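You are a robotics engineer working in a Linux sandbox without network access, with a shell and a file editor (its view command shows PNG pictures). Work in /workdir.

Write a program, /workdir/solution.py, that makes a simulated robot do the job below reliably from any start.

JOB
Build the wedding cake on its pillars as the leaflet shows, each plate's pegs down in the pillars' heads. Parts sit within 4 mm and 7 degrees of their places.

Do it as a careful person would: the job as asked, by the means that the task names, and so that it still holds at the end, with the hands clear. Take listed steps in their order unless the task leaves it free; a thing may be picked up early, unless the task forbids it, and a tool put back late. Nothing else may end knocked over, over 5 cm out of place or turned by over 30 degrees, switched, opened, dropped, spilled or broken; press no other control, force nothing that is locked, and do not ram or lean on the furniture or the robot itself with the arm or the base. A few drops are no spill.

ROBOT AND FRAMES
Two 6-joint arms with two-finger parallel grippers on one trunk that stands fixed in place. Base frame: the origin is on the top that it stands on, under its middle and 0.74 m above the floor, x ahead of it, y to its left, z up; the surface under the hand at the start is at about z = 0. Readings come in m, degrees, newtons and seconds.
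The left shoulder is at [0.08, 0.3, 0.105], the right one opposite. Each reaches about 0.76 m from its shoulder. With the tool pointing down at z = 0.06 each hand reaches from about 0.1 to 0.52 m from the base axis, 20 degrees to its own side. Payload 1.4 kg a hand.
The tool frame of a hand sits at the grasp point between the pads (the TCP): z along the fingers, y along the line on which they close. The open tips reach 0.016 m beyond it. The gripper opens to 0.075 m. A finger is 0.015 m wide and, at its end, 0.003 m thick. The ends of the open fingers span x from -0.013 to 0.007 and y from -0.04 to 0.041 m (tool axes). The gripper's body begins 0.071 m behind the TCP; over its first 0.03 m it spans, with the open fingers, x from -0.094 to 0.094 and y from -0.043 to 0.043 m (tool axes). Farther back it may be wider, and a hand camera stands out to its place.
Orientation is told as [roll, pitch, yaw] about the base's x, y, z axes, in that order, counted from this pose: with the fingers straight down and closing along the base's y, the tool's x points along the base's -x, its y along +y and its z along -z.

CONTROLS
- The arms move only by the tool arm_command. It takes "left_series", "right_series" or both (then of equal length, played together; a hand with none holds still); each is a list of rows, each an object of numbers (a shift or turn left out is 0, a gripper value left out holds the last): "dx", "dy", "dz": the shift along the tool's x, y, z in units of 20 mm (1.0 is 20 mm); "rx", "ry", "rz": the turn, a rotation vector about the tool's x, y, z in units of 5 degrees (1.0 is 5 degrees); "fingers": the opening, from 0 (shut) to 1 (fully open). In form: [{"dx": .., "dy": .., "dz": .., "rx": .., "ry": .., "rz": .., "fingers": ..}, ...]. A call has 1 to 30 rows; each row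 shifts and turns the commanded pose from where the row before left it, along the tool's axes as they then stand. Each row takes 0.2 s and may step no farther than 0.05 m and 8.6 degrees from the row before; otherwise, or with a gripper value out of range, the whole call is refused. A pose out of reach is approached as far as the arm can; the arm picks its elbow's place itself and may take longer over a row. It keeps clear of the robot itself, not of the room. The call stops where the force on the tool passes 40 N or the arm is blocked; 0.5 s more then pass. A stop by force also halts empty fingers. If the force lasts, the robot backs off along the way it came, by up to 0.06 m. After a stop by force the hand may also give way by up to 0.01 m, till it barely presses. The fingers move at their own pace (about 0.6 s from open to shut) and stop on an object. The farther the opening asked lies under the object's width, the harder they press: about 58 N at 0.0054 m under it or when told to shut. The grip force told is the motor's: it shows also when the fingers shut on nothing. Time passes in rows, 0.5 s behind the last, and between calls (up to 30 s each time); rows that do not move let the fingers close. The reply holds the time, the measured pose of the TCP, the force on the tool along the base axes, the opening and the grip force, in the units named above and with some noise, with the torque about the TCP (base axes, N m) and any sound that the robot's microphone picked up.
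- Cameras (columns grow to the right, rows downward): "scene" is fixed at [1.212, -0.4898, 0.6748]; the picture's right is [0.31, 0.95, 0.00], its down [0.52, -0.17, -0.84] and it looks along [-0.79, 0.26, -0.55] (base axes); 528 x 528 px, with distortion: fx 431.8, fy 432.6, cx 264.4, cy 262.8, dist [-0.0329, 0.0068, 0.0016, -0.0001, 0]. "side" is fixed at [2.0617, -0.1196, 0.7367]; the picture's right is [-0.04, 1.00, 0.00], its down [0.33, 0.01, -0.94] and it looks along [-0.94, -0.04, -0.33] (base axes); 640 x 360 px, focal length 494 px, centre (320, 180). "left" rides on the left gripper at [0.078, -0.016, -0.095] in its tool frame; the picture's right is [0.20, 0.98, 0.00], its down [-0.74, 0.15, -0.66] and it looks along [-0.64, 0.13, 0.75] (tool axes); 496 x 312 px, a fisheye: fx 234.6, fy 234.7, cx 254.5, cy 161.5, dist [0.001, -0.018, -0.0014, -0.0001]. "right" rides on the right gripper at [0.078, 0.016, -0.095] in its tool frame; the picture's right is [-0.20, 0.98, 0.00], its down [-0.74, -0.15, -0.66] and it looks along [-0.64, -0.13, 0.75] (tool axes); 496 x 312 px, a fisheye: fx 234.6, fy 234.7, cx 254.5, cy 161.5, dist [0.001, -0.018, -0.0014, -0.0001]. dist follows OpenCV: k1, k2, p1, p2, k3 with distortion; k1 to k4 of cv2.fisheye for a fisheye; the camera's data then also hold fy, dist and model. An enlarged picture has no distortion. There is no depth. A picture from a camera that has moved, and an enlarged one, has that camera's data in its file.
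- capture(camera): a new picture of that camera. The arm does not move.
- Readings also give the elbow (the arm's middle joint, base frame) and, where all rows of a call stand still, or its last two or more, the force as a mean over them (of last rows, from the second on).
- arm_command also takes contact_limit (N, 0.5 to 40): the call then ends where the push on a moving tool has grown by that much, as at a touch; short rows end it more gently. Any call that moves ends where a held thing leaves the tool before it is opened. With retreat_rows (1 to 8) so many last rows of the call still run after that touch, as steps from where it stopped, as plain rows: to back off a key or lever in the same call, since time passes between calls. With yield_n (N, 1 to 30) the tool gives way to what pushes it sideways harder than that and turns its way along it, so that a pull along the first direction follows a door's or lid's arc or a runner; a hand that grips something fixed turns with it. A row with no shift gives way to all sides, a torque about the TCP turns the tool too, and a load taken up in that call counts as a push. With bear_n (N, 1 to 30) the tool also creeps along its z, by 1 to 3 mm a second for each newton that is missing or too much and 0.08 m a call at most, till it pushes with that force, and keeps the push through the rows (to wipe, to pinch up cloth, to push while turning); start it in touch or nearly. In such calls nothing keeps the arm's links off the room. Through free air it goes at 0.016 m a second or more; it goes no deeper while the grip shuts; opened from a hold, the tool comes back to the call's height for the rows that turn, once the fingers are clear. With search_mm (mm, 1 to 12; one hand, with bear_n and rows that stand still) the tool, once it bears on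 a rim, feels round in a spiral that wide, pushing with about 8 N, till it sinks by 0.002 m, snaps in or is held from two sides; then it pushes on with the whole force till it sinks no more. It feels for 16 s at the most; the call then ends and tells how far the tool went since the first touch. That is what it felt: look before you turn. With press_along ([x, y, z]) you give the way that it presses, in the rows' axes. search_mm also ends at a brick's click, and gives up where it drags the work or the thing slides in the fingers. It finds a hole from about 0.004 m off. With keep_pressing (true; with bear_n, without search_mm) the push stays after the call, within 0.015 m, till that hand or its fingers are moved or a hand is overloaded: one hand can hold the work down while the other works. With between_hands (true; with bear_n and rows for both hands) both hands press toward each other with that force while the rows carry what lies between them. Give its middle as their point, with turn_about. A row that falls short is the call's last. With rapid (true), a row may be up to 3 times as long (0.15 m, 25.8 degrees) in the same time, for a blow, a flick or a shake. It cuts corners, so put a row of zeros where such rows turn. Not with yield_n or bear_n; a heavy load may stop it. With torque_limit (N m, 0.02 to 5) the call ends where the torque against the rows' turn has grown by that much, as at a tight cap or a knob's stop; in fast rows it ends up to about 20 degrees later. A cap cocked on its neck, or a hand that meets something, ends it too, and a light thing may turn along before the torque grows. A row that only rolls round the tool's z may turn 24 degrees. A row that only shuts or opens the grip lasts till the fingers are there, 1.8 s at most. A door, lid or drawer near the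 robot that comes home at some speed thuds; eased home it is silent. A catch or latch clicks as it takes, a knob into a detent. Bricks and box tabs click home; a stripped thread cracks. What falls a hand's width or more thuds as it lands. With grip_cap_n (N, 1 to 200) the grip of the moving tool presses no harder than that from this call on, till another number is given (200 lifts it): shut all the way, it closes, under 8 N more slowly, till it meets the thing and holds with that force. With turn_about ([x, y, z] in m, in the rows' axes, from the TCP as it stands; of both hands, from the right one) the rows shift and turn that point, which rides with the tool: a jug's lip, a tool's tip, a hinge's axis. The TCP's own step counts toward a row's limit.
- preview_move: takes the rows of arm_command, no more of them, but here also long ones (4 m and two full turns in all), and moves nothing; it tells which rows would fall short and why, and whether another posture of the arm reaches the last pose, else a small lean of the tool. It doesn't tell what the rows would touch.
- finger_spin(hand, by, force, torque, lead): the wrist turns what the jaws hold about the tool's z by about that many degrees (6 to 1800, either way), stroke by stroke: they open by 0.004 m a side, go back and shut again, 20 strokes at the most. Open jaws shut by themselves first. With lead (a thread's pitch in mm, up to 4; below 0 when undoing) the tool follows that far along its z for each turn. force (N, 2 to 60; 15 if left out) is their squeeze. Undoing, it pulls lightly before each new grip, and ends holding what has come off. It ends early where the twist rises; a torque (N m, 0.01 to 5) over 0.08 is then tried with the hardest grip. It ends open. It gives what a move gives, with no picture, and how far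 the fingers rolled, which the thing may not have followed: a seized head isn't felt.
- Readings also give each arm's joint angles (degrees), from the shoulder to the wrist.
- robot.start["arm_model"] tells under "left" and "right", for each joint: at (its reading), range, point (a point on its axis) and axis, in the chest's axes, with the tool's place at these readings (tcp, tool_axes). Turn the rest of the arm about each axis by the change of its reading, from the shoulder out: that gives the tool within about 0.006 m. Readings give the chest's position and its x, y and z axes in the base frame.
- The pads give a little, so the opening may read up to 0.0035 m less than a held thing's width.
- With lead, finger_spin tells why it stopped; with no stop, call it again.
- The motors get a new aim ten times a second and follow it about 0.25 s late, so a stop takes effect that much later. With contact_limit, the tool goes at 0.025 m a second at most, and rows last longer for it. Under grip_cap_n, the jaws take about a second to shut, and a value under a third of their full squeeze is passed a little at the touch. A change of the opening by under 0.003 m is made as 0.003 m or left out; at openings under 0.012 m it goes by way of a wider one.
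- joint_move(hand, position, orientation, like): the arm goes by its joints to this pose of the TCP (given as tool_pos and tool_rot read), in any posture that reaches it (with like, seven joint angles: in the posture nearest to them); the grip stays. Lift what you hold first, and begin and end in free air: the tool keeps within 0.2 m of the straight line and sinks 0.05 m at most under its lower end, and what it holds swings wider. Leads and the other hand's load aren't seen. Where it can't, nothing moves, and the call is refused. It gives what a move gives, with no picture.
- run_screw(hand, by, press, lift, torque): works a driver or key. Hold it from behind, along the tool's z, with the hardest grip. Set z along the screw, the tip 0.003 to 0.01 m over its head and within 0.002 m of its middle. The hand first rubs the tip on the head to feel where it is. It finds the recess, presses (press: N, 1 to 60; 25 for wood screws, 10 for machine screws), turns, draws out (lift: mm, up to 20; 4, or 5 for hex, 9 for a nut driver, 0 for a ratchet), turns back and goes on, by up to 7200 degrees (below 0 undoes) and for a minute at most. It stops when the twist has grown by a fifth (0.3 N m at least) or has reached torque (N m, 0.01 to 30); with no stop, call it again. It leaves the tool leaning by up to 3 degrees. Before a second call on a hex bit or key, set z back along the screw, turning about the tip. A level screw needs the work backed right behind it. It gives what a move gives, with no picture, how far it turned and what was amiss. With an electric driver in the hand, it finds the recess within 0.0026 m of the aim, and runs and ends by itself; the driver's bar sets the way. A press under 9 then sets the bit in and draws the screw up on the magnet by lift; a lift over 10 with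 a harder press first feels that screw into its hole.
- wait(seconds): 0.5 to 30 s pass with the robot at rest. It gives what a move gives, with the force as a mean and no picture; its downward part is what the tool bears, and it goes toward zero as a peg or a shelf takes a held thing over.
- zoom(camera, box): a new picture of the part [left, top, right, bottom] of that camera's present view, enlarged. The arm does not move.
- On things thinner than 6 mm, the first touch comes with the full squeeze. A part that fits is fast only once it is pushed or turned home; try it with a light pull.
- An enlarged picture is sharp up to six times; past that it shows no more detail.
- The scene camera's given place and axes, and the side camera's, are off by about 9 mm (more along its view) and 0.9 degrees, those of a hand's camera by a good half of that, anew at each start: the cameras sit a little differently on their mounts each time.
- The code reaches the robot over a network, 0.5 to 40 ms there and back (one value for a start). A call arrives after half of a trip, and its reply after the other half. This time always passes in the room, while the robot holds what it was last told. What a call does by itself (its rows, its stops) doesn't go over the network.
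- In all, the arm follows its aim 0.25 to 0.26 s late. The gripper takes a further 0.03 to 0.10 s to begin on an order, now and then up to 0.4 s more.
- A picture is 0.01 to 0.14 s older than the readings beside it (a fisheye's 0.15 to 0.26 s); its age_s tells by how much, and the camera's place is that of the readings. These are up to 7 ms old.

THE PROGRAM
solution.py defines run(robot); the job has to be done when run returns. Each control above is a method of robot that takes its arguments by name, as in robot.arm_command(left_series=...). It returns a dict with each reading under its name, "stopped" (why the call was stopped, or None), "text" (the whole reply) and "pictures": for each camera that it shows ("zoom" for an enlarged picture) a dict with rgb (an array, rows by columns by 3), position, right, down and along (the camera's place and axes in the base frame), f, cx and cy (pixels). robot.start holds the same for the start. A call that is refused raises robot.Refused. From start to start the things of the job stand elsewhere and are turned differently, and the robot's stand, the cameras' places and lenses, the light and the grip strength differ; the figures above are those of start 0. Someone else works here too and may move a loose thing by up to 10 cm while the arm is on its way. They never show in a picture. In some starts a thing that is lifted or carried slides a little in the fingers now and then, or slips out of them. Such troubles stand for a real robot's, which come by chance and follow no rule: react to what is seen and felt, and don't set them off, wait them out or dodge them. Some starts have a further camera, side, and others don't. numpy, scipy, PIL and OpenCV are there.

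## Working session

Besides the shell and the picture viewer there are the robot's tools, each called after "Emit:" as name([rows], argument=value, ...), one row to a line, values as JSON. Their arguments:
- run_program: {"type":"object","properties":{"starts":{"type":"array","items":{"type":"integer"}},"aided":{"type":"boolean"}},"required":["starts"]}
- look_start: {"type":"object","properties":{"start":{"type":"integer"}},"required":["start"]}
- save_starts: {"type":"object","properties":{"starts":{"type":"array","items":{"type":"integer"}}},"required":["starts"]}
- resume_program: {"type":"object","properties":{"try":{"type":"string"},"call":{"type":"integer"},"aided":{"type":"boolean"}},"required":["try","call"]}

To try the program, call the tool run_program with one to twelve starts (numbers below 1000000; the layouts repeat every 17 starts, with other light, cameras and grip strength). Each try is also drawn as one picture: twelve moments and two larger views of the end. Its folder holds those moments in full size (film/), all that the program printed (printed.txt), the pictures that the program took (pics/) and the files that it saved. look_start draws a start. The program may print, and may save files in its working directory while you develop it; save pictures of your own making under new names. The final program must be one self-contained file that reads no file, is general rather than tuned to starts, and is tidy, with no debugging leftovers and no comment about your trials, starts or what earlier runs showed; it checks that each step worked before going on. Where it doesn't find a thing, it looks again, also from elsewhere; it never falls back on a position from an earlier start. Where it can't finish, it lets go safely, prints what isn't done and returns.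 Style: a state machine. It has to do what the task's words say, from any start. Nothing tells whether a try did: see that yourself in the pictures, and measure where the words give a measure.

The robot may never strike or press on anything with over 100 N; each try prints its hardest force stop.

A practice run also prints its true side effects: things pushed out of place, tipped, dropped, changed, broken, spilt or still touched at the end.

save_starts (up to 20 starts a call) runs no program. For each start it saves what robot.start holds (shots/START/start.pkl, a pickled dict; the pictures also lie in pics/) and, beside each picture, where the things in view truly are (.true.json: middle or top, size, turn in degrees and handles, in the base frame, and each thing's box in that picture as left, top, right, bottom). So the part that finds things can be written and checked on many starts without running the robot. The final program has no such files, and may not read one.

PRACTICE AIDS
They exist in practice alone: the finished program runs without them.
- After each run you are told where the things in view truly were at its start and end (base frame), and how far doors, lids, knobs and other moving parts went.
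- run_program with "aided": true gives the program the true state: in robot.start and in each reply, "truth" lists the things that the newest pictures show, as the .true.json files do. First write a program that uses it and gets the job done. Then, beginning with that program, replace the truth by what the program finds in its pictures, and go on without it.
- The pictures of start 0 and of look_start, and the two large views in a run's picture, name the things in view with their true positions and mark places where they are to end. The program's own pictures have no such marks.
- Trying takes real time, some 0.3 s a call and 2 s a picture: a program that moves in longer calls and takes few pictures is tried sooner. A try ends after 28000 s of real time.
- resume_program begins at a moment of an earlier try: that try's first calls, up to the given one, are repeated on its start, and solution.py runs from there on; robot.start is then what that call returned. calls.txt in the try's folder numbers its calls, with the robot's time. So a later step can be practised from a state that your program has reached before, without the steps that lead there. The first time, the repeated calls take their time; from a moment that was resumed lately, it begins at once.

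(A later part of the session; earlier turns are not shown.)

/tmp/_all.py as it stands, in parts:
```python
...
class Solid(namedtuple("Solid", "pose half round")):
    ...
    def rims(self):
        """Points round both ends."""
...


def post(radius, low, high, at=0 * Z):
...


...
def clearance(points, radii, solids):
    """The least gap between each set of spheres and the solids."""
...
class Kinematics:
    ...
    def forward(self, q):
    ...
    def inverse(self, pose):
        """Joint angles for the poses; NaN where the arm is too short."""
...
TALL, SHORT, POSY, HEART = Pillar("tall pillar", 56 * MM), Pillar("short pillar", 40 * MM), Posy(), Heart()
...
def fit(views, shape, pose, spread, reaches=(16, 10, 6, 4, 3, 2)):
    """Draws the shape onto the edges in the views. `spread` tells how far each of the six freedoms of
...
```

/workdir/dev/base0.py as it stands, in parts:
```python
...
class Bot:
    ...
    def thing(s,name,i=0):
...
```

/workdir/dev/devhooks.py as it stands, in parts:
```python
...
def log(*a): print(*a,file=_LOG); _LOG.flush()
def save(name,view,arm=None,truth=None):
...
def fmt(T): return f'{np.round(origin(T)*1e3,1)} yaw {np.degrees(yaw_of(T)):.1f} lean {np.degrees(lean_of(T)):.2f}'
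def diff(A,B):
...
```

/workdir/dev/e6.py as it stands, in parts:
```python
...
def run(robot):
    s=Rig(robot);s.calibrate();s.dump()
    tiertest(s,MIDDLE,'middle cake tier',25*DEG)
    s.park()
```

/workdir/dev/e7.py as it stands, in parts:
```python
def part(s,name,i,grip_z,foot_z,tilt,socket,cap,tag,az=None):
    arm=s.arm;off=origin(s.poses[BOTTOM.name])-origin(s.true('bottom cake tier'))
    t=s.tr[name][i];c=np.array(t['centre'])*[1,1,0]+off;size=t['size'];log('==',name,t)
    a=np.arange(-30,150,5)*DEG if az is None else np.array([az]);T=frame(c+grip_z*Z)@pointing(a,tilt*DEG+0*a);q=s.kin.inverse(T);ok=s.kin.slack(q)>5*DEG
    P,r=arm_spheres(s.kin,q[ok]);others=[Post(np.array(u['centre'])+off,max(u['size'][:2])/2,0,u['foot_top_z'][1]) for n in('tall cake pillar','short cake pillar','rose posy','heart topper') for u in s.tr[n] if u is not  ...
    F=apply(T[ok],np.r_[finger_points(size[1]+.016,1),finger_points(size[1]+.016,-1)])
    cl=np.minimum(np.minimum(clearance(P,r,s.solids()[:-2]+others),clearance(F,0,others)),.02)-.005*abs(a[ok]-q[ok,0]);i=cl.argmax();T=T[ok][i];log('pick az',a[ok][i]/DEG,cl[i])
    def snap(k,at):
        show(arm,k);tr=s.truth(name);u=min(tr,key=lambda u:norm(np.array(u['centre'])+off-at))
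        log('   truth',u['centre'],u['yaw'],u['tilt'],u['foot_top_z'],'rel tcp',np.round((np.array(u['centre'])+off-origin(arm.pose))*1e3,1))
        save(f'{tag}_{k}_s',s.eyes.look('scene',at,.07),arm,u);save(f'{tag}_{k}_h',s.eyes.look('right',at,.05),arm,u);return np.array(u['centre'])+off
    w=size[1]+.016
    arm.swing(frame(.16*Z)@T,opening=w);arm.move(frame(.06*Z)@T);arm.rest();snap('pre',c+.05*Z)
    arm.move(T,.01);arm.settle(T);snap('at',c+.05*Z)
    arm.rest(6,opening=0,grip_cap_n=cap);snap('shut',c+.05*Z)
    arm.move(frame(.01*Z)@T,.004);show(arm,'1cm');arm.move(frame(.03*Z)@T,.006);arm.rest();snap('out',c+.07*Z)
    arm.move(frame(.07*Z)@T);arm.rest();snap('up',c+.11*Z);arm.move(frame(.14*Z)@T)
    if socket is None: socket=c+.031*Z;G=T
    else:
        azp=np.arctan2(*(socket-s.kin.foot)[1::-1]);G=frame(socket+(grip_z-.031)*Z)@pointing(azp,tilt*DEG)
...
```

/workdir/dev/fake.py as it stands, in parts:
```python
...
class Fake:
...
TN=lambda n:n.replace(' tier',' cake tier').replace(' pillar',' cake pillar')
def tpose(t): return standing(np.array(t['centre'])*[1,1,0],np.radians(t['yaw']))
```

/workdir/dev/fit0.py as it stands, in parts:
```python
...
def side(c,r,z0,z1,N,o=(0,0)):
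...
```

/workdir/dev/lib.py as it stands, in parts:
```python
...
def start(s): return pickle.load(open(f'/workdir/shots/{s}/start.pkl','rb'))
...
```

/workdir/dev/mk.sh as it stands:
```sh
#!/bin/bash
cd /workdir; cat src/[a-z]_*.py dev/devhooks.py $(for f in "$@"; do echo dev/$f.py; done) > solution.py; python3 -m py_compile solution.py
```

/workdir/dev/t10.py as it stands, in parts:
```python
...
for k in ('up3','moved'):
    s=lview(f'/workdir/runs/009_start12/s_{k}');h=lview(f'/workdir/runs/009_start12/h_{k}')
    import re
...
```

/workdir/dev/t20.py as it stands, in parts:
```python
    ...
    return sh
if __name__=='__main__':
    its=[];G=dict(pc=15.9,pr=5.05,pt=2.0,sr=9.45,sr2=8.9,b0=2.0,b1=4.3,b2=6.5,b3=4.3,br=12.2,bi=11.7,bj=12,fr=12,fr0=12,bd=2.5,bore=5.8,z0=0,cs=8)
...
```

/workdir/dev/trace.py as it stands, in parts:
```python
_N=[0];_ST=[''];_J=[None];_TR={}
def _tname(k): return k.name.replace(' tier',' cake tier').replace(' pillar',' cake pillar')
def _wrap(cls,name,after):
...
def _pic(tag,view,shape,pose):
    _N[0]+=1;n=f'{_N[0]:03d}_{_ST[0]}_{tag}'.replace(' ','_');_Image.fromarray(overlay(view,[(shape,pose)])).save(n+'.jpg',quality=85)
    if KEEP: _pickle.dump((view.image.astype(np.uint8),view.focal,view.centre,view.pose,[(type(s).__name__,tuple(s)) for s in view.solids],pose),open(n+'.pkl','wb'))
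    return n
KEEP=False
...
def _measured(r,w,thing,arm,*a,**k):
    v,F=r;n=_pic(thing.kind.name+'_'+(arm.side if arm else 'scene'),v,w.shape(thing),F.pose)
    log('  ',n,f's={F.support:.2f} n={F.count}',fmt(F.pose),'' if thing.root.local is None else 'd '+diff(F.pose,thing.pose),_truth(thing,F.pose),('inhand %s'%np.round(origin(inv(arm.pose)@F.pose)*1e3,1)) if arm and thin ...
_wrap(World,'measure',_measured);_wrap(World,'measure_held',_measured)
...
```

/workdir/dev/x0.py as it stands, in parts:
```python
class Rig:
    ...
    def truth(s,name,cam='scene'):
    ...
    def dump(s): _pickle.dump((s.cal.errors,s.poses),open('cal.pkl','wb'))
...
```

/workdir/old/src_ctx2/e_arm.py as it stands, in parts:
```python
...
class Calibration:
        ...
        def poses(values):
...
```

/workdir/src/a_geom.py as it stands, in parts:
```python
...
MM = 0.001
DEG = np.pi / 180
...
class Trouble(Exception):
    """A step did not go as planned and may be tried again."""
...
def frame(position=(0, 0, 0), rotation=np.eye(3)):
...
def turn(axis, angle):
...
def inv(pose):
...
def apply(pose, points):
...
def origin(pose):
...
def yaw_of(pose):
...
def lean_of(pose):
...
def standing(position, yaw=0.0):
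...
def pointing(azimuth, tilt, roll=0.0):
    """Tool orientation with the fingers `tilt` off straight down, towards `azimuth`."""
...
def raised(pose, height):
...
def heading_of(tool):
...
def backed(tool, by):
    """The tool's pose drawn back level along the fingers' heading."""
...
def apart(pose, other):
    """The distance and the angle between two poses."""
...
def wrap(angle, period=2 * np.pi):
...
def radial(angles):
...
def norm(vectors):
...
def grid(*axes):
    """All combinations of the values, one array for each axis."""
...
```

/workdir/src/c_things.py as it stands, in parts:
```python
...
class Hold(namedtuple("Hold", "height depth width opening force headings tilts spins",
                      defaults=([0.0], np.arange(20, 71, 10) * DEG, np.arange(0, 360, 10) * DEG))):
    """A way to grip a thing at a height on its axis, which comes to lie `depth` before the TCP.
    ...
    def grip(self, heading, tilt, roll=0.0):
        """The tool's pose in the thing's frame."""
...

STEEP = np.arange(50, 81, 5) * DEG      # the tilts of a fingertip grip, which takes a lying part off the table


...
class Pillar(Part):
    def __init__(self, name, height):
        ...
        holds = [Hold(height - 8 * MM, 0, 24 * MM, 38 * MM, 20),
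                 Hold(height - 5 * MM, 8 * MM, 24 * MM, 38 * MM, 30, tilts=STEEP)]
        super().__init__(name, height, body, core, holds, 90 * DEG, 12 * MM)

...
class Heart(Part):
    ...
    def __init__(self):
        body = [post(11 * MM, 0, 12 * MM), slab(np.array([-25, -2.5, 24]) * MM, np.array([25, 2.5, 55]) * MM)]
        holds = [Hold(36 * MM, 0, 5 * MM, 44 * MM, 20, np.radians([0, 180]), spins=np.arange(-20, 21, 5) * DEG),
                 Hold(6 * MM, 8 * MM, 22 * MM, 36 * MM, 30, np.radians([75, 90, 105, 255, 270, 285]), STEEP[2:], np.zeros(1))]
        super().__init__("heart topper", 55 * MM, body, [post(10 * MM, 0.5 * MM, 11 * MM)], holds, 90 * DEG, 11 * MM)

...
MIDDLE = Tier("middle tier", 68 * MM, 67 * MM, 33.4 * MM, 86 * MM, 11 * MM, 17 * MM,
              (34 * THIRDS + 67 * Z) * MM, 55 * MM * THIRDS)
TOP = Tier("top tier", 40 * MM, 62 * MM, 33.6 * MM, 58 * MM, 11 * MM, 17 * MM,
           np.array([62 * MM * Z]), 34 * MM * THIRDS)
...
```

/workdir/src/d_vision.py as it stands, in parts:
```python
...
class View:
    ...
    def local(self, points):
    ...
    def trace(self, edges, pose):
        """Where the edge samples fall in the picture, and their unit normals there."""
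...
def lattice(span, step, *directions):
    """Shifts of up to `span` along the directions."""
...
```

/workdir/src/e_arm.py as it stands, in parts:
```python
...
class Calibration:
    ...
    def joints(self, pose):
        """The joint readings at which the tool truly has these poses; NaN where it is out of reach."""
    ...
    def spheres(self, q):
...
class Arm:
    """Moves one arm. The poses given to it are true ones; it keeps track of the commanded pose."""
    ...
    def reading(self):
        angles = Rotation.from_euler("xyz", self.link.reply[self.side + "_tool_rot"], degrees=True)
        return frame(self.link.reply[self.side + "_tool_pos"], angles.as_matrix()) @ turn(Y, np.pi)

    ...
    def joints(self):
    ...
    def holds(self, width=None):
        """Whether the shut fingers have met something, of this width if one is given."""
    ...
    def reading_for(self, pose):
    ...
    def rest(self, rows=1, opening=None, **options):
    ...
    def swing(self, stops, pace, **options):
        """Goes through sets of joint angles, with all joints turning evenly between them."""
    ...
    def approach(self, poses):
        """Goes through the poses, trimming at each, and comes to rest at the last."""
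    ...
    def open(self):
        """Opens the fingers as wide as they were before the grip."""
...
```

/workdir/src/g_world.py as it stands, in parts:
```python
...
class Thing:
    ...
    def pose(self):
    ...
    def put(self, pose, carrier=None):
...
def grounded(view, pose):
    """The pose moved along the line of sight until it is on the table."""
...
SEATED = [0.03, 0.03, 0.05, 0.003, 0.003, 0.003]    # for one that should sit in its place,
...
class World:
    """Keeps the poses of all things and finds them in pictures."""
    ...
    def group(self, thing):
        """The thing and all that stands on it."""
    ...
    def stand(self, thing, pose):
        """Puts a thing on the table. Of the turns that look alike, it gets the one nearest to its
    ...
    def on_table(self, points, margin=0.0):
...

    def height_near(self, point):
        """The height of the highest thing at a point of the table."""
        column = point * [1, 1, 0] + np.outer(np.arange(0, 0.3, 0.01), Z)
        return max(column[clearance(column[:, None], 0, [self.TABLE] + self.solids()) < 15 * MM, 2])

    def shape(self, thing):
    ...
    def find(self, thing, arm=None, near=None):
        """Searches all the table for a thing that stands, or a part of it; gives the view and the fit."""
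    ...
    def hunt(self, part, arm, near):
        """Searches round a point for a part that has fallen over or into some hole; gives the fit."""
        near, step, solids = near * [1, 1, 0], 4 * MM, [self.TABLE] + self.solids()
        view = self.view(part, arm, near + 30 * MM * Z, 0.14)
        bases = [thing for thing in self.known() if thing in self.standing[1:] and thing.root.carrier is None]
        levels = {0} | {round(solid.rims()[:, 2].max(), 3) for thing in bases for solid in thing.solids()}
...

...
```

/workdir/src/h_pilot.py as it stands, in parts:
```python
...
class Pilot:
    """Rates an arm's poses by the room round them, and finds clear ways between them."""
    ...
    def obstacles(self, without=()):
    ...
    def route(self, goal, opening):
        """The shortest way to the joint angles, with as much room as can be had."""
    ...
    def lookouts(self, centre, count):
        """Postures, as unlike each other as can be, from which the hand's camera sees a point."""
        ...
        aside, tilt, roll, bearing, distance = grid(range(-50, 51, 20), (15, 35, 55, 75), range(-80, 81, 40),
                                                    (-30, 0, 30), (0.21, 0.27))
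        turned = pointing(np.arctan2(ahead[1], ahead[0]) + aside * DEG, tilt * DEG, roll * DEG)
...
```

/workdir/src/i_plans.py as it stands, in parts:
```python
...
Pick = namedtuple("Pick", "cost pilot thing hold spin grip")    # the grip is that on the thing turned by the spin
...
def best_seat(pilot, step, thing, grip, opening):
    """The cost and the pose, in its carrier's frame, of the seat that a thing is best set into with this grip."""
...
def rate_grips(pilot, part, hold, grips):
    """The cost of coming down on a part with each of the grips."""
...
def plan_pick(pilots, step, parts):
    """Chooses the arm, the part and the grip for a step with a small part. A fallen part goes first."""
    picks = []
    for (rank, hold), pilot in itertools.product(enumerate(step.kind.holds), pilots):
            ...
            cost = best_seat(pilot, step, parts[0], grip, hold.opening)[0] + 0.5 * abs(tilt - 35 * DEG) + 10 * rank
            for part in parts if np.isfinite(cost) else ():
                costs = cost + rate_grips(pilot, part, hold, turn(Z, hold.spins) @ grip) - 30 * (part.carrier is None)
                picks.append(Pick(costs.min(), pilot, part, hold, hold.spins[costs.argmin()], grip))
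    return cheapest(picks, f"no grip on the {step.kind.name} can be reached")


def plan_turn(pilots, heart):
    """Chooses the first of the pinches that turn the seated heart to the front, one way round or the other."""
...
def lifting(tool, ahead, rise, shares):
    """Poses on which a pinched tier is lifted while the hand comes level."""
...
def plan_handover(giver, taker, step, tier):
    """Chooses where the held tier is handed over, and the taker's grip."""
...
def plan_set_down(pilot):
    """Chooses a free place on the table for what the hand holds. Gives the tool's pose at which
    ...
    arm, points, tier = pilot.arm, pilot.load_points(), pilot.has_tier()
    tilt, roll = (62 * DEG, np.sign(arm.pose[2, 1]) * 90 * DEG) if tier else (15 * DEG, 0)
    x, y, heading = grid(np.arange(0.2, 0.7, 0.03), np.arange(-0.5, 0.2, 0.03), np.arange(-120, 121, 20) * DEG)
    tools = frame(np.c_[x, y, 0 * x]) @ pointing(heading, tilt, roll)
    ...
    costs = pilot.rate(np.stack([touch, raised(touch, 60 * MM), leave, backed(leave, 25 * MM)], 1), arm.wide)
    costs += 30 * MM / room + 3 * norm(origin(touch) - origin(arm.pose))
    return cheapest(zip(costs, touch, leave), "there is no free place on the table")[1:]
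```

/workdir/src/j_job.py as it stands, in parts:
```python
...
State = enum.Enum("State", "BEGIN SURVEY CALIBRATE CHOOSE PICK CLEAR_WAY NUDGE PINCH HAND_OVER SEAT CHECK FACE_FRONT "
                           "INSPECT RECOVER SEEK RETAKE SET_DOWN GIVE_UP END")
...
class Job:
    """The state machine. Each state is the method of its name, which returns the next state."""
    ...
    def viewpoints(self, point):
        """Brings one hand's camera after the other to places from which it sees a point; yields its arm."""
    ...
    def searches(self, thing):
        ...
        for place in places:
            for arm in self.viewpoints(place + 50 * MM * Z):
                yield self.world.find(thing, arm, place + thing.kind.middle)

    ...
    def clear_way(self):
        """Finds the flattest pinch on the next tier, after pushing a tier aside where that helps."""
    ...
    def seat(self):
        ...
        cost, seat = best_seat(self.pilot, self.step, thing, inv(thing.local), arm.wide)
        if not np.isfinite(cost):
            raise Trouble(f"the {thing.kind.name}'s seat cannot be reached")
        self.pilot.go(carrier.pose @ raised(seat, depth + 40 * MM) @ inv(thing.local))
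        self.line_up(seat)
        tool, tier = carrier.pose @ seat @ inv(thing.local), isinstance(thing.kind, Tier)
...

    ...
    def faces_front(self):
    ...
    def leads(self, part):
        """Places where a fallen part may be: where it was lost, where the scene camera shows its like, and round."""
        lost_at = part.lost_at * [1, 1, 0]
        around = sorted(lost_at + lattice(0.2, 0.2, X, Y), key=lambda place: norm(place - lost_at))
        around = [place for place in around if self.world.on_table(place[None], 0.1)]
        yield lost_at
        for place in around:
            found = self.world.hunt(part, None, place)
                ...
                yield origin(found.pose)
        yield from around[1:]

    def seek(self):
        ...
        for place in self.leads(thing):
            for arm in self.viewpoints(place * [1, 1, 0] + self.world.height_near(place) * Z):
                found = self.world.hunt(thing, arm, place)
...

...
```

```bash
cd /workdir; python3 - <<'E'
def sub(f,a,b,n=1):
    s=open('/workdir/'+f).read();assert s.count(a)>=1,(f,a);assert n==0 or s.count(a)==n,(f,a,s.count(a));open('/workdir/'+f,'w').write(s.replace(a,b))
sub('src/g_world.py','''    def height_near(self, point):
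        """The height of the highest thing at a point of the table."""
        column = point * [1, 1, 0] + np.outer(np.arange(0, 0.3, 0.01), Z)
        return max(column[clearance(column[:, None], 0, [self.TABLE] + self.solids()) < 15 * MM, 2])
''','''    def below(self, point):
        """Where something that falls from a point would strike first."""
        column = np.linspace(point, point * [1, 1, 0], 40)
        return column[(clearance(column[:, None], 0, [self.TABLE] + self.solids()) < 10 * MM).argmax()]
''')
sub('src/g_world.py','''        near, step, solids = near * [1, 1, 0], 4 * MM, [self.TABLE] + self.solids()
        view = self.view(part, arm, near + 30 * MM * Z, 0.14)
''','''        view = self.view(part, arm, near, 0.14)
        near, step, solids = near * [1, 1, 0], 4 * MM, [self.TABLE] + self.solids()
''')
sub('src/j_job.py','''        lost_at = part.lost_at * [1, 1, 0]
        around = sorted(lost_at + lattice(0.2, 0.2, X, Y), key=lambda place: norm(place - lost_at))
        around = [place for place in around if self.world.on_table(place[None], 0.1)]
        yield lost_at
''','''        around = [part.lost_at * [1, 1, 0] + shift for shift in sorted(lattice(0.2, 0.2, X, Y), key=norm)]
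        around = [place for place in around if self.world.on_table(place[None], 0.1)]
        yield self.world.below(part.lost_at)
''')
sub('src/j_job.py','yield from around[1:]','yield from around')
sub('src/j_job.py','self.viewpoints(place * [1, 1, 0] + self.world.height_near(place) * Z)','self.viewpoints(place)')
sub('src/j_job.py','self.viewpoints(place + 50 * MM * Z)','self.viewpoints(place + thing.kind.middle)')
sub('src/h_pilot.py','(-30, 0, 30), (0.21, 0.27))','(-30, 0, 30), np.array([0.21, 0.27]) + 0.05 * (centre[2] < 0.05))')
E
cat > dev/t15.py <<'E'
from fake import *
import time
QUICK=os.environ.get('Q')
def setq(L,arm,q):
    T=arm.kinematics.forward(q);L.reply={**L.reply,arm.side+'_tool_pos':origin(T),arm.side+'_tool_rot':Rotation.from_matrix((T@turn(Y,-np.pi))[:3,:3]).as_euler('xyz',degrees=True)};arm.command=arm.reading
def world(n,seed=None):
    J=Job(Fake(n));L=J.eyes.link;arms=J.arms;W=J.world;t=truth(n)
    for th in W.things[:6]: W.stand(th,tpose(t[TN(th.kind.name)][0]))
    if seed is not None:
        rng=np.random.default_rng(seed);th=W.things[1+rng.integers(5)];P=th.pose
        while 1:
            th.put(frame(rng.uniform(.04,.1)*radial(np.array(rng.uniform(0,7))))@P@turn(Z,rng.uniform(-.3,.3)))
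            b=th.solids()[-1];pts=b.rims() if b.round else apply(b.pose,(grid([-1,-.5,0,.5,1],[-1,0,1],[-1,1]).T*b.half))
            if clearance(pts,0,W.solids(W.group(th))+[World.MAST,post(.07,0,1,np.array([.06,-.3,0]))])>.005 and (pts[:,0]+pts[:,1]).max()<.49: break
        print('moved',th.kind.name,diff(th.pose,P))
    for a in arms: setq(L,a,Pilot.PARKED)
    return J
def hd(T): return np.degrees(np.arctan2(T[1,2],T[0,2])).round()
def sim(n,seed=None):
    J=world(n,seed);L=J.eyes.link;arms=J.arms;W=J.world;P=J.pilots;t0=time.time();o=[]
    def go(p,T,w=.03):
        q=p.arm.calibration.joints(T) if T.shape==(4,4) else T;r=p.route(q,w);setq(L,p.arm,q);return len(r)
    for st in J.steps:
      try:
        if isinstance(st.kind,Tier):
          th=J.thing=[x for x in W.tiers if x.kind is st.kind][0];J.nudges=0
          if QUICK=='h': th.carrier,th.local=st.carrier,frame(st.seat)
          else:
            while J.clear_way() is State.NUDGE:
                nd=J.plan;J.nudges+=1;go(P[0],raised(backed(nd.tool,.025),.09),.056);nd.thing.put(frame(nd.distance*heading_of(nd.tool))@nd.thing.pose);setq(L,arms[0],Pilot.PARKED);o.append(f'NUDGE {nd.thing.kind.name[:3]} {nd.cost:.1f} {nd.distance} h{hd(nd.tool)}')
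            pl=J.plan
            _,T,ah,ri=pl;G=inv(th.pose)@T
            q=arms[0].calibration.joints(T);gap=clearance(*arms[0].calibration.spheres(q),P[0].obstacles()+[World.TABLE])
            k=[go(P[0],raised(backed(T,.022),.09))]
            E=lifting(T,ah,ri,[1])[0];setq(L,arms[0],arms[0].calibration.joints(E));th.carrier=arms[0];th.local=inv(st.kind.hold.grip(np.arctan2(G[1,2],G[0,2]),np.pi/2,np.sign(G[2,1])*np.pi/2))
            H,G2=plan_handover(P[0],P[1],st,th);k+=[go(P[0],H@inv(th.local)),go(P[1],H@G2@frame(-.05*Z))];setq(L,arms[1],arms[1].calibration.joints(H@G2));setq(L,arms[0],arms[0].calibration.joints(arms[0].pose@frame(-.05*Z)));hr=hd(arms[0].pose);th.put(H,arms[1]);k+=[go(P[0],Pilot.PARKED)]
            c,S=best_seat(P[1],st,th,G2,.024);k+=[go(P[1],raised(st.carrier.pose@S@G2,.05))];th.carrier,th.local=st.carrier,S;G2=inv(frame(st.seat))@S@G2;th.local=frame(st.seat);setq(L,arms[1],arms[1].calibration.joints(th.pose@G2@frame(-.05*Z)));k+=[go(P[1],Pilot.PARKED)]
            o.append(f'| {st.kind.name[:3]} e{np.degrees(np.arcsin(-T[2,2])):.0f}/{pl.cost:.1f} gap{gap*1e3:.0f} seat {c:.1f} k{np.degrees(yaw_of(S)):.0f}')
        elif QUICK and not(QUICK=='h' and st.kind is HEART): th=[x for x in W.parts if x.kind is st.kind and x not in J.done][0];th.carrier,th.local=st.carrier,frame(st.seat)
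        else:
            pk=plan_pick(P,st,[x for x in W.parts if x.kind is st.kind and x not in J.done]);p=pk.pilot;th=pk.thing;k=[go(p,raised(th.pose@turn(Z,pk.spin)@pk.grip,.07))]
            th.carrier,th.local=p.arm,inv(pk.grip);c,S=best_seat(p,st,th,pk.grip,pk.hold.opening);k+=[go(p,raised(st.carrier.pose@S@pk.grip,.062))];th.carrier,th.local=st.carrier,S;k+=[go(p,Pilot.PARKED)]
            o.append(f'{st.kind.name[0]}{st.kind.holds.index(pk.hold) if pk.hold is st.kind.holds[0] else 1}:{p.arm.side[0]}{180-np.degrees(lean_of(pk.grip)):.0f}/{pk.cost:.0f}'+(f' spin{np.degrees(pk.spin):.0f} yaw{np.degrees(yaw_of(S)):.0f}' if st.kind is HEART else ''))
        J.done.append(th)
        while st.kind is HEART and not J.faces_front():
            pk=plan_turn(P,th);go(pk.pilot,raised(th.pose@turn(Z,pk.spin)@pk.grip,.07));th.local=th.local@turn(Z,pk.spin);go(pk.pilot,Pilot.PARKED);o.append(f'T:{pk.pilot.arm.side[0]}{180-np.degrees(lean_of(pk.grip)):.0f}/{pk.cost:.0f} {np.degrees(pk.spin):.0f}')
      except Trouble as e: o.append(f'FAIL {st.kind.name} {e}');break
    print(n,f'{time.time()-t0:.0f}s',*o,flush=True)
if __name__=='__main__':
    for a in sys.argv[1:]: sim(*map(int,a.split(':')))
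E
cd dev; (Q=h python3 t15.py 0 1 2 3 4 5 6 7 8 > /tmp/o1 2>&1 &) ; Q=h python3 t15.py 9 10 11 12 13 14 15 16; sleep 8; cat /tmp/o1
```

```text
9 4s h0:r60/8 spin-20 yaw-130 FAIL heart topper the heart topper cannot be reached to turn it
10 4s h0:r60/8 spin-20 yaw-130 FAIL heart topper the heart topper cannot be reached to turn it
11 4s h0:r60/8 spin-20 yaw-130 FAIL heart topper the heart topper cannot be reached to turn it
12 5s h0:r60/8 spin-20 yaw-130 T:r70/4 -25 T:l70/2 -25
13 3s h0:r60/8 spin-20 yaw-130 T:r70/4 -25 T:l70/2 -25
14 3s h0:r60/8 spin-20 yaw-130 T:r70/4 -25 T:l70/2 -25
15 3s h0:r60/8 spin-20 yaw-130 FAIL heart topper the heart topper cannot be reached to turn it
16 3s h0:r60/9 spin-15 yaw-130 T:r70/4 -25 T:l70/2 -25
0 5s h0:r60/8 spin-20 yaw-130 FAIL heart topper the heart topper cannot be reached to turn it
1 5s h0:r60/8 spin-20 yaw-130 FAIL heart topper the heart topper cannot be reached to turn it
2 4s h0:r50/8 spin-15 yaw-130 FAIL heart topper the heart topper cannot be reached to turn it
3 4s h0:r60/8 spin-20 yaw-130 FAIL heart topper the heart topper cannot be reached to turn it
4 5s h0:r60/6 spin-20 yaw-160 FAIL heart topper the heart topper cannot be reached to turn it
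5 4s h0:r50/8 spin-20 yaw-130 FAIL heart topper the heart topper cannot be reached to turn it
6 4s h0:r60/8 spin-20 yaw-130 FAIL heart topper the heart topper cannot be reached to turn it
7 3s h0:r60/6 spin-20 yaw-160 FAIL heart topper the heart topper cannot be reached to turn it
8 3s h0:r60/8 spin-20 yaw-130 FAIL heart topper the heart topper cannot be reached to turn it
```

```bash
cd /workdir/dev; cat > t25.py <<'E'
from t15 import *
for n in map(int,sys.argv[1:]):
    J=world(n);W=J.world
    for st in J.steps:
        th=[x for x in W.things if x.kind is st.kind and x not in J.done][0];th.carrier,th.local=st.carrier,frame(st.seat);J.done.append(th)
    print(n,fmt(th.pose));hold=HEART.holds[0]
    H=np.arange(-120,121,10)
    print('      ',*[f'{h:4d}' for h in H])
    for p in J.pilots:
        for tilt in (20,30,40,50,60,70,80,90):
            c=rate_grips(p,th,hold,turn(Z,H*DEG-yaw_of(th.pose))@hold.grip(0,tilt*DEG))
            print(p.arm.side[0],f'{tilt:4d}',*[f'{x:4.0f}' if np.isfinite(x) else '   .' for x in c])
print(np.degrees(p.arm.kinematics.limits))
E
python3 t25.py 0
```

```text
0 [ 376. -157.  275.] yaw 133.0 lean 0.00
       -120 -110 -100  -90  -80  -70  -60  -50  -40  -30  -20  -10    0   10   20   30   40   50   60   70   80   90  100  110  120
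r   20    .    .    .    .    .    .    .    .    .    .    .    .    .    .    .    .    .    .    .    .    .    .    .    .    .
r   30    .    .    .    .    .    .    .    .    .    .    .    .    .    .    .    .    .    .    .    .    .    .    .    .    .
r   40    .    .    .    .    .    .    .    .    .    .    .    .    .    .    .    .    .    .    .    .    .    .    .    .    .
r   50    .    .    .    .    .    .    .    .    .    .    .    .    .    2    2    2    2    .    .    .    .    .    .    .    .
r   60    .    .    .    .    .    .    .    .    .    .    .    2    2    2    2    2    2    2    2    .    .    .    .    .    .
r   70    .    .    .    .    .    .    .    .    .    .    2    2    2    2    2    2    2    2    2    2    .    .    .    .    .
r   80    .    .    .    .    .    .    .    .    .    2    2    2    2    2    2    2    2    2    2    2    2    .    .    .    .
r   90    .    .    .    .    .    .    .    .    .    3    2    2    2    2    2    2    2    2    2    2    3    .    .    .    .
l   20    .    .    .    .    .    .    .    .    .    .    .    .    .    .    .    .    .    .    .    .    .    .    .    .    .
l   30    .    .    .    .    .    .    .    .    .    .    .    .    .    .    .    .    .    .    .    .    .    .    .    .    .
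l   40    .    .    .    .    .    .    .    .    .    .    .    .    .    .    .    .    .    .    .    .    .    .    .    .    .
l   50    .    .    .    .    .    .    .    .    .    .    .    .    .    .    .    .    .    .    .    .    .    .    .    .    .
l   60    .    .    .    .    .    .    .    .    .    .    .    .    .    .    .    .    .    .    .    .    .    .    .    .    .
l   70    .    .    .    .    .    .    .    .    .    .    .    .    .    .    .    .    .    .    .    .    .    .    .    .    .
l   80    .    .    .    2    2    2    2    2    2    2    2    .    .    .    .    .    .    .    .    .    .    .    .    .    .
l   90    .    2    2    2    2    2    2    2    2    2    2    2    2    .    .    .    .    .    .    .    .    .    .    .    .
[[-173.  148.]
 [ -55.  118.]
 [   2.  175.]
 [ -88.   88.]
 [   2.  178.]
 [-118.  118.]]
```

```bash
cd /workdir; python3 - <<'E'
def sub(f,a,b,n=1):
    s=open('/workdir/'+f).read();assert s.count(a)>=1,(f,a);assert n==0 or s.count(a)==n,(f,a,s.count(a));open('/workdir/'+f,'w').write(s.replace(a,b))
sub('src/c_things.py','''        holds = [Hold(36 * MM, 0, 5 * MM, 44 * MM, 20, np.radians([0, 180]), spins=np.arange(-20, 21, 5) * DEG),
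                 Hold(6 * MM, 8 * MM, 22 * MM, 36 * MM, 30, np.radians([75, 90, 105, 255, 270, 285]), STEEP[2:], np.zeros(1))]
''','''        holds = [Hold(36 * MM, 0, 5 * MM, 44 * MM, 20, np.radians([0, 180]), np.arange(20, 91, 10) * DEG,
                      np.arange(-20, 21, 5) * DEG),
                 Hold(6 * MM, 8 * MM, 22 * MM, 36 * MM, 30, np.radians([75, 90, 105, 255, 270, 285]), STEEP[2:],
                      np.zeros(1))]
''')
E
cd dev; (Q=h python3 t15.py 0 1 2 3 4 5 6 7 8 > /tmp/o1 2>&1 &) ; Q=h python3 t15.py 9 10 11 12 13 14 15 16; sleep 8; cat /tmp/o1
cat > t26.py <<'E'
from t15 import *
for n in map(int,sys.argv[1:]):
    J=world(n);W=J.world;o=[]
    for th in W.standing:
        P=th.pose;th.local=None
        J.eyes.link.robot.zooms=0
        v,F=W.find(th);d=apart(grounded(v,F.pose),P);o.append(f'{th.kind.name[:4]} s{F.support:.2f} sh{F.shown:.2f} z{J.eyes.link.robot.zooms} {d[0]*1e3:.0f}mm {np.degrees(wrap(yaw_of(F.pose)-yaw_of(P),th.kind.likeness)):.0f}|');th.local=P
    print(n,*o,flush=True)
E
(python3 t26.py 0 1 2 3 4 5 6 7 8 > /tmp/o1 2>&1 &) ; python3 t26.py 9 10 11 12 13 14 15 16; sleep 25; cat /tmp/o1
```

```text
9 6s h0:r60/8 spin-20 yaw-130 T:l80/3 -25 T:l80/2 -25
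10 4s h0:r60/8 spin-20 yaw-130 T:l90/3 -25 T:l80/2 -25
11 3s h0:r60/8 spin-20 yaw-130 T:l90/3 -25 T:l80/2 -25
12 5s h0:r60/8 spin-20 yaw-130 T:l80/3 -25 T:l70/2 -25
13 4s h0:r60/8 spin-20 yaw-130 T:l80/3 -25 T:l80/2 -25
14 6s h0:r60/8 spin-20 yaw-130 T:l80/3 -25 T:l80/2 -25
15 4s h0:r60/8 spin-20 yaw-130 T:l90/3 -25 T:l80/2 -25
16 4s h0:r60/9 spin-15 yaw-130 T:l80/3 -25 T:l80/2 -25
/workdir/dev/t15.py:46: UserWarning: Gimbal lock detected. Setting third angle to zero since it is not possible to uniquely determine all angles.
  pk=plan_turn(P,th);go(pk.pilot,raised(th.pose@turn(Z,pk.spin)@pk.grip,.07));th.local=th.local@turn(Z,pk.spin);go(pk.pilot,Pilot.PARKED);o.append(f'T:{pk.pilot.arm.side[0]}{180-np.degrees(lean_of(pk.grip)):.0f}/{pk.cost:.0f} {np.degrees(pk.spin):.0f}')
0 4s h0:r60/8 spin-20 yaw-130 T:l90/3 -25 T:l80/2 -25
1 4s h0:r60/8 spin-20 yaw-130 T:l80/3 -25 T:l80/2 -25
2 5s h0:r50/8 spin-15 yaw-130 T:l90/3 -25 T:l80/2 -25
3 5s h0:r60/8 spin-20 yaw-130 T:l90/3 -25 T:l80/2 -25
4 4s h0:r60/6 spin-20 yaw-160 T:l80/2 -20
5 3s h0:r50/8 spin-20 yaw-130 T:l90/3 -25 T:l90/2 -25
6 3s h0:r60/8 spin-20 yaw-130 T:l90/3 -25 T:l80/2 -25
7 6s h0:r60/6 spin-20 yaw-160 T:l80/2 -20
8 5s h0:r60/8 spin-20 yaw-130 T:l90/3 -25 T:l80/2 -25
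9 leaf s0.98 sh1.00 z2 29mm 1| bott s0.41 sh0.95 z7 30mm -0| midd s0.45 sh1.00 z7 27mm 1| top  s0.39 sh1.00 z7 28mm 1| pill s0.25 sh1.00 z7 35mm 0| trim s0.38 sh0.61 z7 33mm -180|
10 leaf s0.93 sh1.00 z2 19mm -0| bott s0.38 sh0.85 z7 25mm 1| midd s0.41 sh1.00 z7 16mm -0| top  s0.35 sh1.00 z7 19mm -1| pill s0.23 sh1.00 z7 35mm 0| trim s0.35 sh0.87 z7 35mm 0|
11 leaf s0.88 sh1.00 z2 4mm 1| bott s0.59 sh0.71 z7 8mm 60| midd s0.51 sh1.00 z7 4mm -0| top  s0.50 sh1.00 z7 2mm -0| pill s0.29 sh1.00 z7 14mm 1| trim s0.37 sh0.99 z7 13mm 1|
12 leaf s0.93 sh1.00 z2 12mm -0| bott s0.35 sh0.89 z7 16mm 0| midd s0.42 sh1.00 z7 14mm -1| top  s0.29 sh0.99 z7 14mm -4| pill s0.23 sh1.00 z7 21mm -0| trim s0.25 sh1.00 z7 19mm -2|
Still running in the background as job /tmp/bash_jobs.1000/351df3fa81da (pid 5818)./workdir/dev/t15.py:46: UserWarning: Gimbal lock detected. Setting third angle to zero since it is not possible to uniquely determine all angles.
  pk=plan_turn(P,th);go(pk.pilot,raised(th.pose@turn(Z,pk.spin)@pk.grip,.07));th.local=th.local@turn(Z,pk.spin);go(pk.pilot,Pilot.PARKED);o.append(f'T:{pk.pilot.arm.side[0]}{180-np.degrees(lean_of(pk.grip)):.0f}/{pk.cost:.0f} {np.degrees(pk.spin):.0f}')
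```

```bash
kill -- -$(cat /tmp/bash_jobs.1000/351df3fa81da/pid); pkill -f t26.py; cd /workdir; sed -i 's/np.radians(\[0, 180\]), np.arange(20, 91, 10) \* DEG/np.radians([0, 180]), np.arange(25, 86, 10) * DEG/' src/c_things.py
python3 - <<'E'
s=open('/workdir/dev/trace.py').read()
s=s.replace("""log('  ',n,f's={F.support:.2f} n={F.count}',""","""log('  ',n,f's={F.support:.2f} n={F.count} sh={F.shown:.2f}',""")
s=s.replace("if KEEP: _pickle","if KEEP or _ST[0] in('seek','face_front'): _pickle")
s+='''
_wrap(World,'by_pegs',lambda r,*a:a[-2].kind is TOP and log('    pegs',[(round(f.support,2),f.count) for f in (fit(a[-3],TOP.peg_edges,p,np.multiply(SEATED,.2),(4,3,2)) for p in (a[-1],a[-1]@turn(Z,60*DEG)))]))
World.by_pegs=staticmethod(World.by_pegs)
_pp=plan_pick
def plan_pick(*a):
    r=_pp(*a);log('    PICK',r.pilot.arm.side,round(r.cost,1),'hold',r.hold[:2],'spin',np.degrees(r.spin).round(),'tilt',180-np.degrees(lean_of(r.grip)).round(),'loose',r.thing.carrier is None);return r
_pt=plan_turn
def plan_turn(*a):
    r=_pt(*a);log('    TURN',r.pilot.arm.side,round(r.cost,1),'spin',np.degrees(r.spin).round(),'tilt',180-np.degrees(lean_of(r.grip)).round());return r
_hunt=World.hunt
def _h(w,part,arm,near):
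    _view=w.view;first=[]
    def v(*a):
        r=_view(*a)
        if not first:
            first.append(1);_N[0]+=1;n=f'{_N[0]:03d}_HUNT_{arm.side if arm else "scene"}';_Image.fromarray(r.image.astype(np.uint8)).save(n+'.jpg',quality=90)
            T=[t for t in w.eyes.link.reply.get('truth',[]) if t['name']==_tname(part.kind)]
            _pickle.dump(dict(view=(r.image.astype(np.uint8),r.focal,r.centre,r.pose,[(type(s).__name__,tuple(s)) for s in r.arms]),things=[(t.local if t.carrier not in _J[0].arms else None,w.things.index(t.carrier) if t.carrier in w.things else None) for t in w.things],part=w.things.index(part),near=near,truth=T),open(n+'.pkl','wb'))
            log('   ',n,near.round(3),[(t['centre'],t['yaw'],t['tilt']) for t in T if t['tilt']>3])
        return r
    w.view=v
    try: F=_hunt(w,part,arm,near)
    finally: del w.view
    log('    hunt merit',round(F.merit,2),fmt(F.pose));return F
World.hunt=_h
'''
open('/workdir/dev/trace.py','w').write(s)
import sys;sys.path.insert(0,'/workdir/dev')
from fake import *
B=[truth(n)['bottom cake tier'][0]['centre'][:2]+truth(n)['middle cake tier'][0]['centre'][:2] for n in range(17)]
open('/workdir/dev/inject.py','w').write('''
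_B=np.array(%r)
_SC={2:{0:('drop',.5),9:('drop',.5)},3:{1:('drop',0),5:('drop',.5)},4:{2:('drop',.5),8:('miss',)},5:{6:('drop',1),9:('drop',0)},6:{4:('down',)},
 7:{8:('downg',),9:('down',)},8:{3:('down',),4:('miss',)},9:{0:('drop',1),9:('drop',1)},10:{0:('drop',0),5:('drop',0)},11:{0:('down',),2:('drop',1)}}
_MY=[None]
def _sc(J):
    if _MY[0] is None:
        T={t['name']:t['centre'] for t in J.eyes.link.robot.start['truth']};L=norm(_B-(T['bottom cake tier'][:2]+T['middle cake tier'][:2])).argmin();_MY[0]=dict(_SC.get(L,{}));log('SCENARIO',L,_MY[0])
    return _MY[0].get(len(J.done),('',))
_go=Pilot.go
def _g(p,pose,opening=None):
    J=_J[0];s=_sc(J)
    if _ST[0]=='seat' and s[0]=='drop':
        del _MY[0][len(J.done)];arm=p.arm
        stops=np.array([arm.joints]+p.route(arm.kinematics.inverse(arm.reading_for(pose)),arm.opening));L=np.r_[0,np.cumsum(norm(np.diff(stops,axis=0)))];at=s[1]*L[-1]
        if s[1]: arm.swing([q for q,l in zip(stops[1:],L[1:]) if l<at]+[np.array([np.interp(at,L,c) for c in stops.T])],20*MM)
        log('   INJECT drop at',fmt(J.thing.pose));arm.open();arm.rest(8);arm.rest(6,opening=0);raise Trouble('injected drop')
    if (_ST[0]=='seat' and s[0]=='down') or (_ST[0]=='hand_over' and s[0]=='downg'):
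        del _MY[0][len(J.done)];J.fumbles=5;raise Trouble('injected set down')
    _go(p,pose,opening)
Pilot.go=_g
_lower=Arm.lower
def _l(arm,poses):
    J=_J[0]
    if _sc(J)[0]=='miss':
        del _MY[0][len(J.done)];c=frame(origin(J.thing.pose));P=c@turn(Z,(.14 if J.thing.kind is MIDDLE else .24))@inv(c)@poses[0];log('   INJECT miss');arm.approach([raised(P,5*MM),raised(P,1*MM)]);return
    _lower(arm,poses)
Arm.lower=_l
'''%B)
E
sed -i 's/^_wrap(World,.by_pegs.*$/&/' dev/trace.py; dev/mk.sh trace inject; cd dev; cat > t27.py <<'E'
from t15 import *
# lying parts: lookouts, pick feasibility, set-down plans
rng=np.random.default_rng(0)
for n in map(int,sys.argv[1:]):
    J=world(n);W=J.world;o=[]
    for st in J.steps:
        th=[x for x in W.things if x.kind is st.kind and x not in J.done][0]
        if isinstance(st.kind,Part) and len(J.done) in(0,1,3,5,9):
            r=''
            for k in range(6):
                while 1:
                    P=standing([rng.uniform(.15,.45),rng.uniform(-.3,.1),0],rng.uniform(0,7))@st.kind.fallen;th.put(P)
                    pts=np.concatenate([s.rims() for s in th.solids()])
                    if clearance(pts,0,W.solids([th]))>.003 and pts[:,:2].sum(1).max()<.49: break
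                lk=[len(p.lookouts(th.middle*[1,1,0],2)) for p in J.pilots]
                try: pk=plan_pick(J.pilots,st,[th]);r+=f'{pk.pilot.arm.side[0]}{180-np.degrees(lean_of(pk.grip)):.0f} '
                except Trouble: r+='. '
                if sum(lk)<4: r+=f'lk{lk}'
            o.append(st.kind.name[0]+': '+r+'|')
        th.carrier,th.local=st.carrier,frame(st.seat);J.done.append(th)
    print(n,*o,flush=True)
E
(python3 t27.py 0 1 > /tmp/o1 2>&1 &) ; python3 t27.py 9 10; sleep 8; cat /tmp/o1
```

```text
9 r: l60 . . r70 r75 l70 | t: r70 . l80 . . l80 | t: . r75 . r80 r70 . | s: . . r80 r65 . . | h: . r80 . . lk[2, 0]r70 r80 |
10 r: l50 . r55 . . . | t: . r80 . r75 r60 . | t: r75 . r60 . r55 . | s: r80 . . . r80 . lk[2, 0]| h: . . r80 l80 r65 lk[0, 2]r70 lk[2, 0]|
0 r: l75 l75 . r40 . r30 | t: . . r50 . . . | t: . . r80 . r65 . | s: . . lk[2, 0]. . . r75 | h: r80 r80 . r75 r60 r60 |
1 r: . r60 . . l70 l75 | t: r75 . l60 . r75 . | t: r75 lk[0, 2]r80 . r75 r80 . | s: . lk[2, 0]. . . . . | h: . r80 . lk[2, 0]r65 . lk[0, 2]. |
```

```bash
cd /workdir/dev; cat > t28.py <<'E'
from t15 import *
J=world(int(sys.argv[1]));W=J.world
for st in J.steps:
    th=[x for x in W.things if x.kind is st.kind and x not in J.done][0]
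    if len(J.done) in eval(sys.argv[2]):
      for at in ([.22,-.3,0],[.3,-.36,0],[.2,-.18,0],[.3,-.48,0]):
        r=''
        for a in range(-180,180,30):
            th.put(standing(at,(a+90)*DEG)@st.kind.fallen)
            try: pk=plan_pick(J.pilots,st,[th]);r+=f' {pk.pilot.arm.side[0]}{180-np.degrees(lean_of(pk.grip)):.0f}'
            except Trouble: r+='   .'
        print(st.kind.name[:5],at,r,flush=True)
    th.carrier,th.local=st.carrier,frame(st.seat);J.done.append(th)
print('head direction -180..150')
E
(python3 t28.py 0 "(0,1)" > /tmp/o1 2>&1 &) ; python3 t28.py 0 "(5,9)"; sleep 3; cat /tmp/o1
```

```text
short [0.22, -0.3, 0]    .   . r75 r75 r75 r80   .   .   .   . r55   .
short [0.3, -0.36, 0]    . r75   .   . r80   .   .   .   .   . r80   .
short [0.2, -0.18, 0]  r65   .   . r55 r55   .   .   .   . r80   . r75
short [0.3, -0.48, 0]    .   .   .   .   .   .   .   . r60   .   .   .
heart [0.22, -0.3, 0]    .   . r65 r65 r75 r80 r75   .   .   . r60   .
heart [0.3, -0.36, 0]    . r60 r80 r80 r80 r80 r80 r80 r80 r80 r65   .
heart [0.2, -0.18, 0]  r65   .   . r60   .   .   .   .   . r80 r80 r65
heart [0.3, -0.48, 0]    .   .   .   .   .   .   .   .   .   .   .   .
head direction -180..150
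rose  [0.22, -0.3, 0]    .   . r50 r50 r50 r50 r70 r70 r70 r60 r40   .
rose  [0.3, -0.36, 0]    . r50 r70 r70 r60 r70 r70 r70 r70 r70 r40   .
rose  [0.2, -0.18, 0]  r50   .   . r40 r40 r70 r70 r70 r75 r70 r70 r50
rose  [0.3, -0.48, 0]    .   .   .   .   .   .   .   . r55   .   .   .
tall  [0.22, -0.3, 0]    .   . r75 r75 r75 r75   .   .   . r65 r60   .
tall  [0.3, -0.36, 0]    . r75   .   . r80   .   .   .   .   . r60   .
tall  [0.2, -0.18, 0]  r55   .   . r55 r55   .   .   .   . r80   . r75
tall  [0.3, -0.48, 0]    .   .   .   .   .   .   .   . r75   .   .   .
head direction -180..150
```

```bash
cd /workdir; python3 - <<'E'
def sub(f,a,b,n=1):
    s=open('/workdir/'+f).read();assert s.count(a)>=1,(f,a);assert n==0 or s.count(a)==n,(f,a,s.count(a));open('/workdir/'+f,'w').write(s.replace(a,b))
sub('src/c_things.py','''STEEP = np.arange(50, 81, 5) * DEG      # the tilts of a fingertip grip, which takes a lying part off the table
''','''ACROSS = np.r_[90:45:-5, -70, -90] * DEG    # the tilts of a fingertip grip, which takes a lying part off the table
''')
sub('src/c_things.py','tilts=STEEP','tilts=ACROSS',2)
sub('src/c_things.py','''np.radians([75, 90, 105, 255, 270, 285]), STEEP[2:],
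                      np.zeros(1))]''','''np.radians([75, 90, 105, 255, 270, 285]),
                      ACROSS[abs(ACROSS) > 58 * DEG], np.zeros(1))]''')
sub('src/i_plans.py','''    """Chooses the arm, the part and the grip for a step with a small part. A fallen part goes first."""
''','''    """Chooses the arm, the part and the grip for a step with a small part. A fallen part goes first; where
    no grip on it suits the seat, it is at last taken with any grip, so as to be laid down another way."""
''')
sub('src/i_plans.py','''            for part in parts if np.isfinite(cost) else ():
                costs = cost + rate_grips(pilot, part, hold, turn(Z, hold.spins) @ grip) - 30 * (part.carrier is None)
                picks.append(Pick(costs.min(), pilot, part, hold, hold.spins[costs.argmin()], grip))
''','''            for part in parts:
                base = cost if part.carrier else min(cost - 30, 100 + 10 * (abs(tilt) < 65 * DEG))
                if np.isfinite(base):
                    costs = base + rate_grips(pilot, part, hold, turn(Z, hold.spins) @ grip)
                    picks.append(Pick(costs.min(), pilot, part, hold, hold.spins[costs.argmin()], grip))
''')
sub('src/j_job.py','''        if not np.isfinite(cost):
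            raise Trouble(f"the {thing.kind.name}'s seat cannot be reached")
''','''        if not np.isfinite(cost):
            self.fumbles += 1 if isinstance(thing.kind, Tier) else self.FUMBLES
            raise Trouble(f"the {thing.kind.name}'s seat cannot be reached with this grip")
''')
sub('src/i_plans.py','''    tilt, roll = (62 * DEG, np.sign(arm.pose[2, 1]) * 90 * DEG) if tier else (15 * DEG, 0)
''','''    tilt, roll = (62 * DEG, np.sign(arm.pose[2, 1]) * 90 * DEG) if tier else (5 * DEG, 0)
''')
sub('src/i_plans.py','''    costs += 30 * MM / room + 3 * norm(origin(touch) - origin(arm.pose))
''','''    costs += 100 * MM / room + 3 * norm(origin(touch) - origin(arm.pose))
''')
E
cd dev; cat > t29.py <<'E'
from t15 import *
for n in map(int,sys.argv[1:]):
    J=world(n);W=J.world;o=[];L=J.eyes.link
    for st in J.steps:
        th=[x for x in W.things if x.kind is st.kind and x not in J.done][0]
        if len(J.done) in (0,2,4,8,9):
          for p in J.pilots:
            tier=isinstance(st.kind,Tier);g=st.kind.hold.grip(0,np.pi/2,np.pi/2) if tier else st.kind.holds[0].grip(0,.6)
            th.carrier,th.local=p.arm,inv(g);p.arm.wide=.024 if tier else .04
            if tier: setq(L,p.arm,p.arm.calibration.joints(frame([.5,-.3 if p is J.giver else .2,.25])@pointing(0,np.pi/2,np.pi/2)))
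            try:
                t,l=plan_set_down(p);p.route(p.arm.calibration.joints(raised(t,.06)),.04);o.append(f'{st.kind.name[0]}{p.arm.side[0]} {origin(t@th.local).round(2)}')
            except Trouble as e: o.append(f'{st.kind.name[0]}{p.arm.side[0]} FAIL {str(e)[9:20]}')
            setq(L,p.arm,Pilot.PARKED)
        th.carrier,th.local=st.carrier,frame(st.seat);J.done.append(th)
    print(n,*o,flush=True)
E
(python3 t27.py 0 1 > /tmp/o1 2>&1 &) ; python3 t29.py 0 6 7 8 11; sleep 100; cat /tmp/o1
```

```text
0 rr [ 0.22 -0.31  0.02] rl [ 0.19 -0.01  0.02] tr [ 0.27 -0.34  0.02] tl [ 0.18 -0.    0.02] mr FAIL no free pla ml FAIL no free pla tr [ 0.62 -0.38  0.02] tl FAIL no free pla hr [ 0.36 -0.38  0.02] hl [ 0.19 -0.01  0.02]
6 rr [ 0.22 -0.31  0.02] rl [ 0.19 -0.01  0.02] tr [ 0.21 -0.3   0.02] tl [0.19 0.   0.02] mr [ 0.64 -0.37  0.03] ml FAIL no free pla tr [ 0.66 -0.39  0.02] tl FAIL no free pla hr [ 0.42 -0.38  0.02] hl [ 0.19 -0.01  0.02]
7 rr [ 0.33 -0.38  0.02] rl [0.38 0.05 0.02] tr [ 0.33 -0.38  0.02] tl [0.37 0.05 0.02] mr FAIL no free pla ml [ 0.57 -0.24  0.03] tr [ 0.63 -0.36  0.02] tl [ 0.57 -0.21  0.02] hr [ 0.39 -0.4   0.02] hl [0.39 0.06 0.02]
8 rr [ 0.31 -0.37  0.02] rl [ 0.19 -0.01  0.02] tr [ 0.3  -0.37  0.02] tl [ 0.18 -0.    0.02] mr [ 0.67 -0.34  0.03] ml FAIL no free pla tr [ 0.66 -0.39  0.02] tl FAIL no free pla hr [ 0.36 -0.4   0.02] hl [ 0.19 -0.01  0.02]
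11 rr [ 0.31 -0.34  0.02] rl [ 0.25 -0.04  0.02] tr [ 0.3  -0.34  0.02] tl [0.22 0.   0.02] mr FAIL no free pla ml FAIL no free pla tr [ 0.6  -0.39  0.02] tl [ 0.21 -0.27  0.02] hr [ 0.39 -0.38  0.02] hl [ 0.22 -0.    0.02]
0 r: l75 l75 . r40 l70 r30 | t: . . r50 . . . | t: . r70 r80 r70 r65 . | s: . . lk[2, 0]l70 . . r70 | h: r80 r85 l90 r85 r60 r60 |
1 r: l70 r60 . r70 l70 l75 | t: r75 . l60 . r75 . | t: r75 lk[0, 2]r85 l70 r75 r80 l70 | s: r70 lk[2, 0]l70 . l70 l90 l90 | h: r90 r85 . lk[2, 0]r65 . lk[0, 2]. |
```

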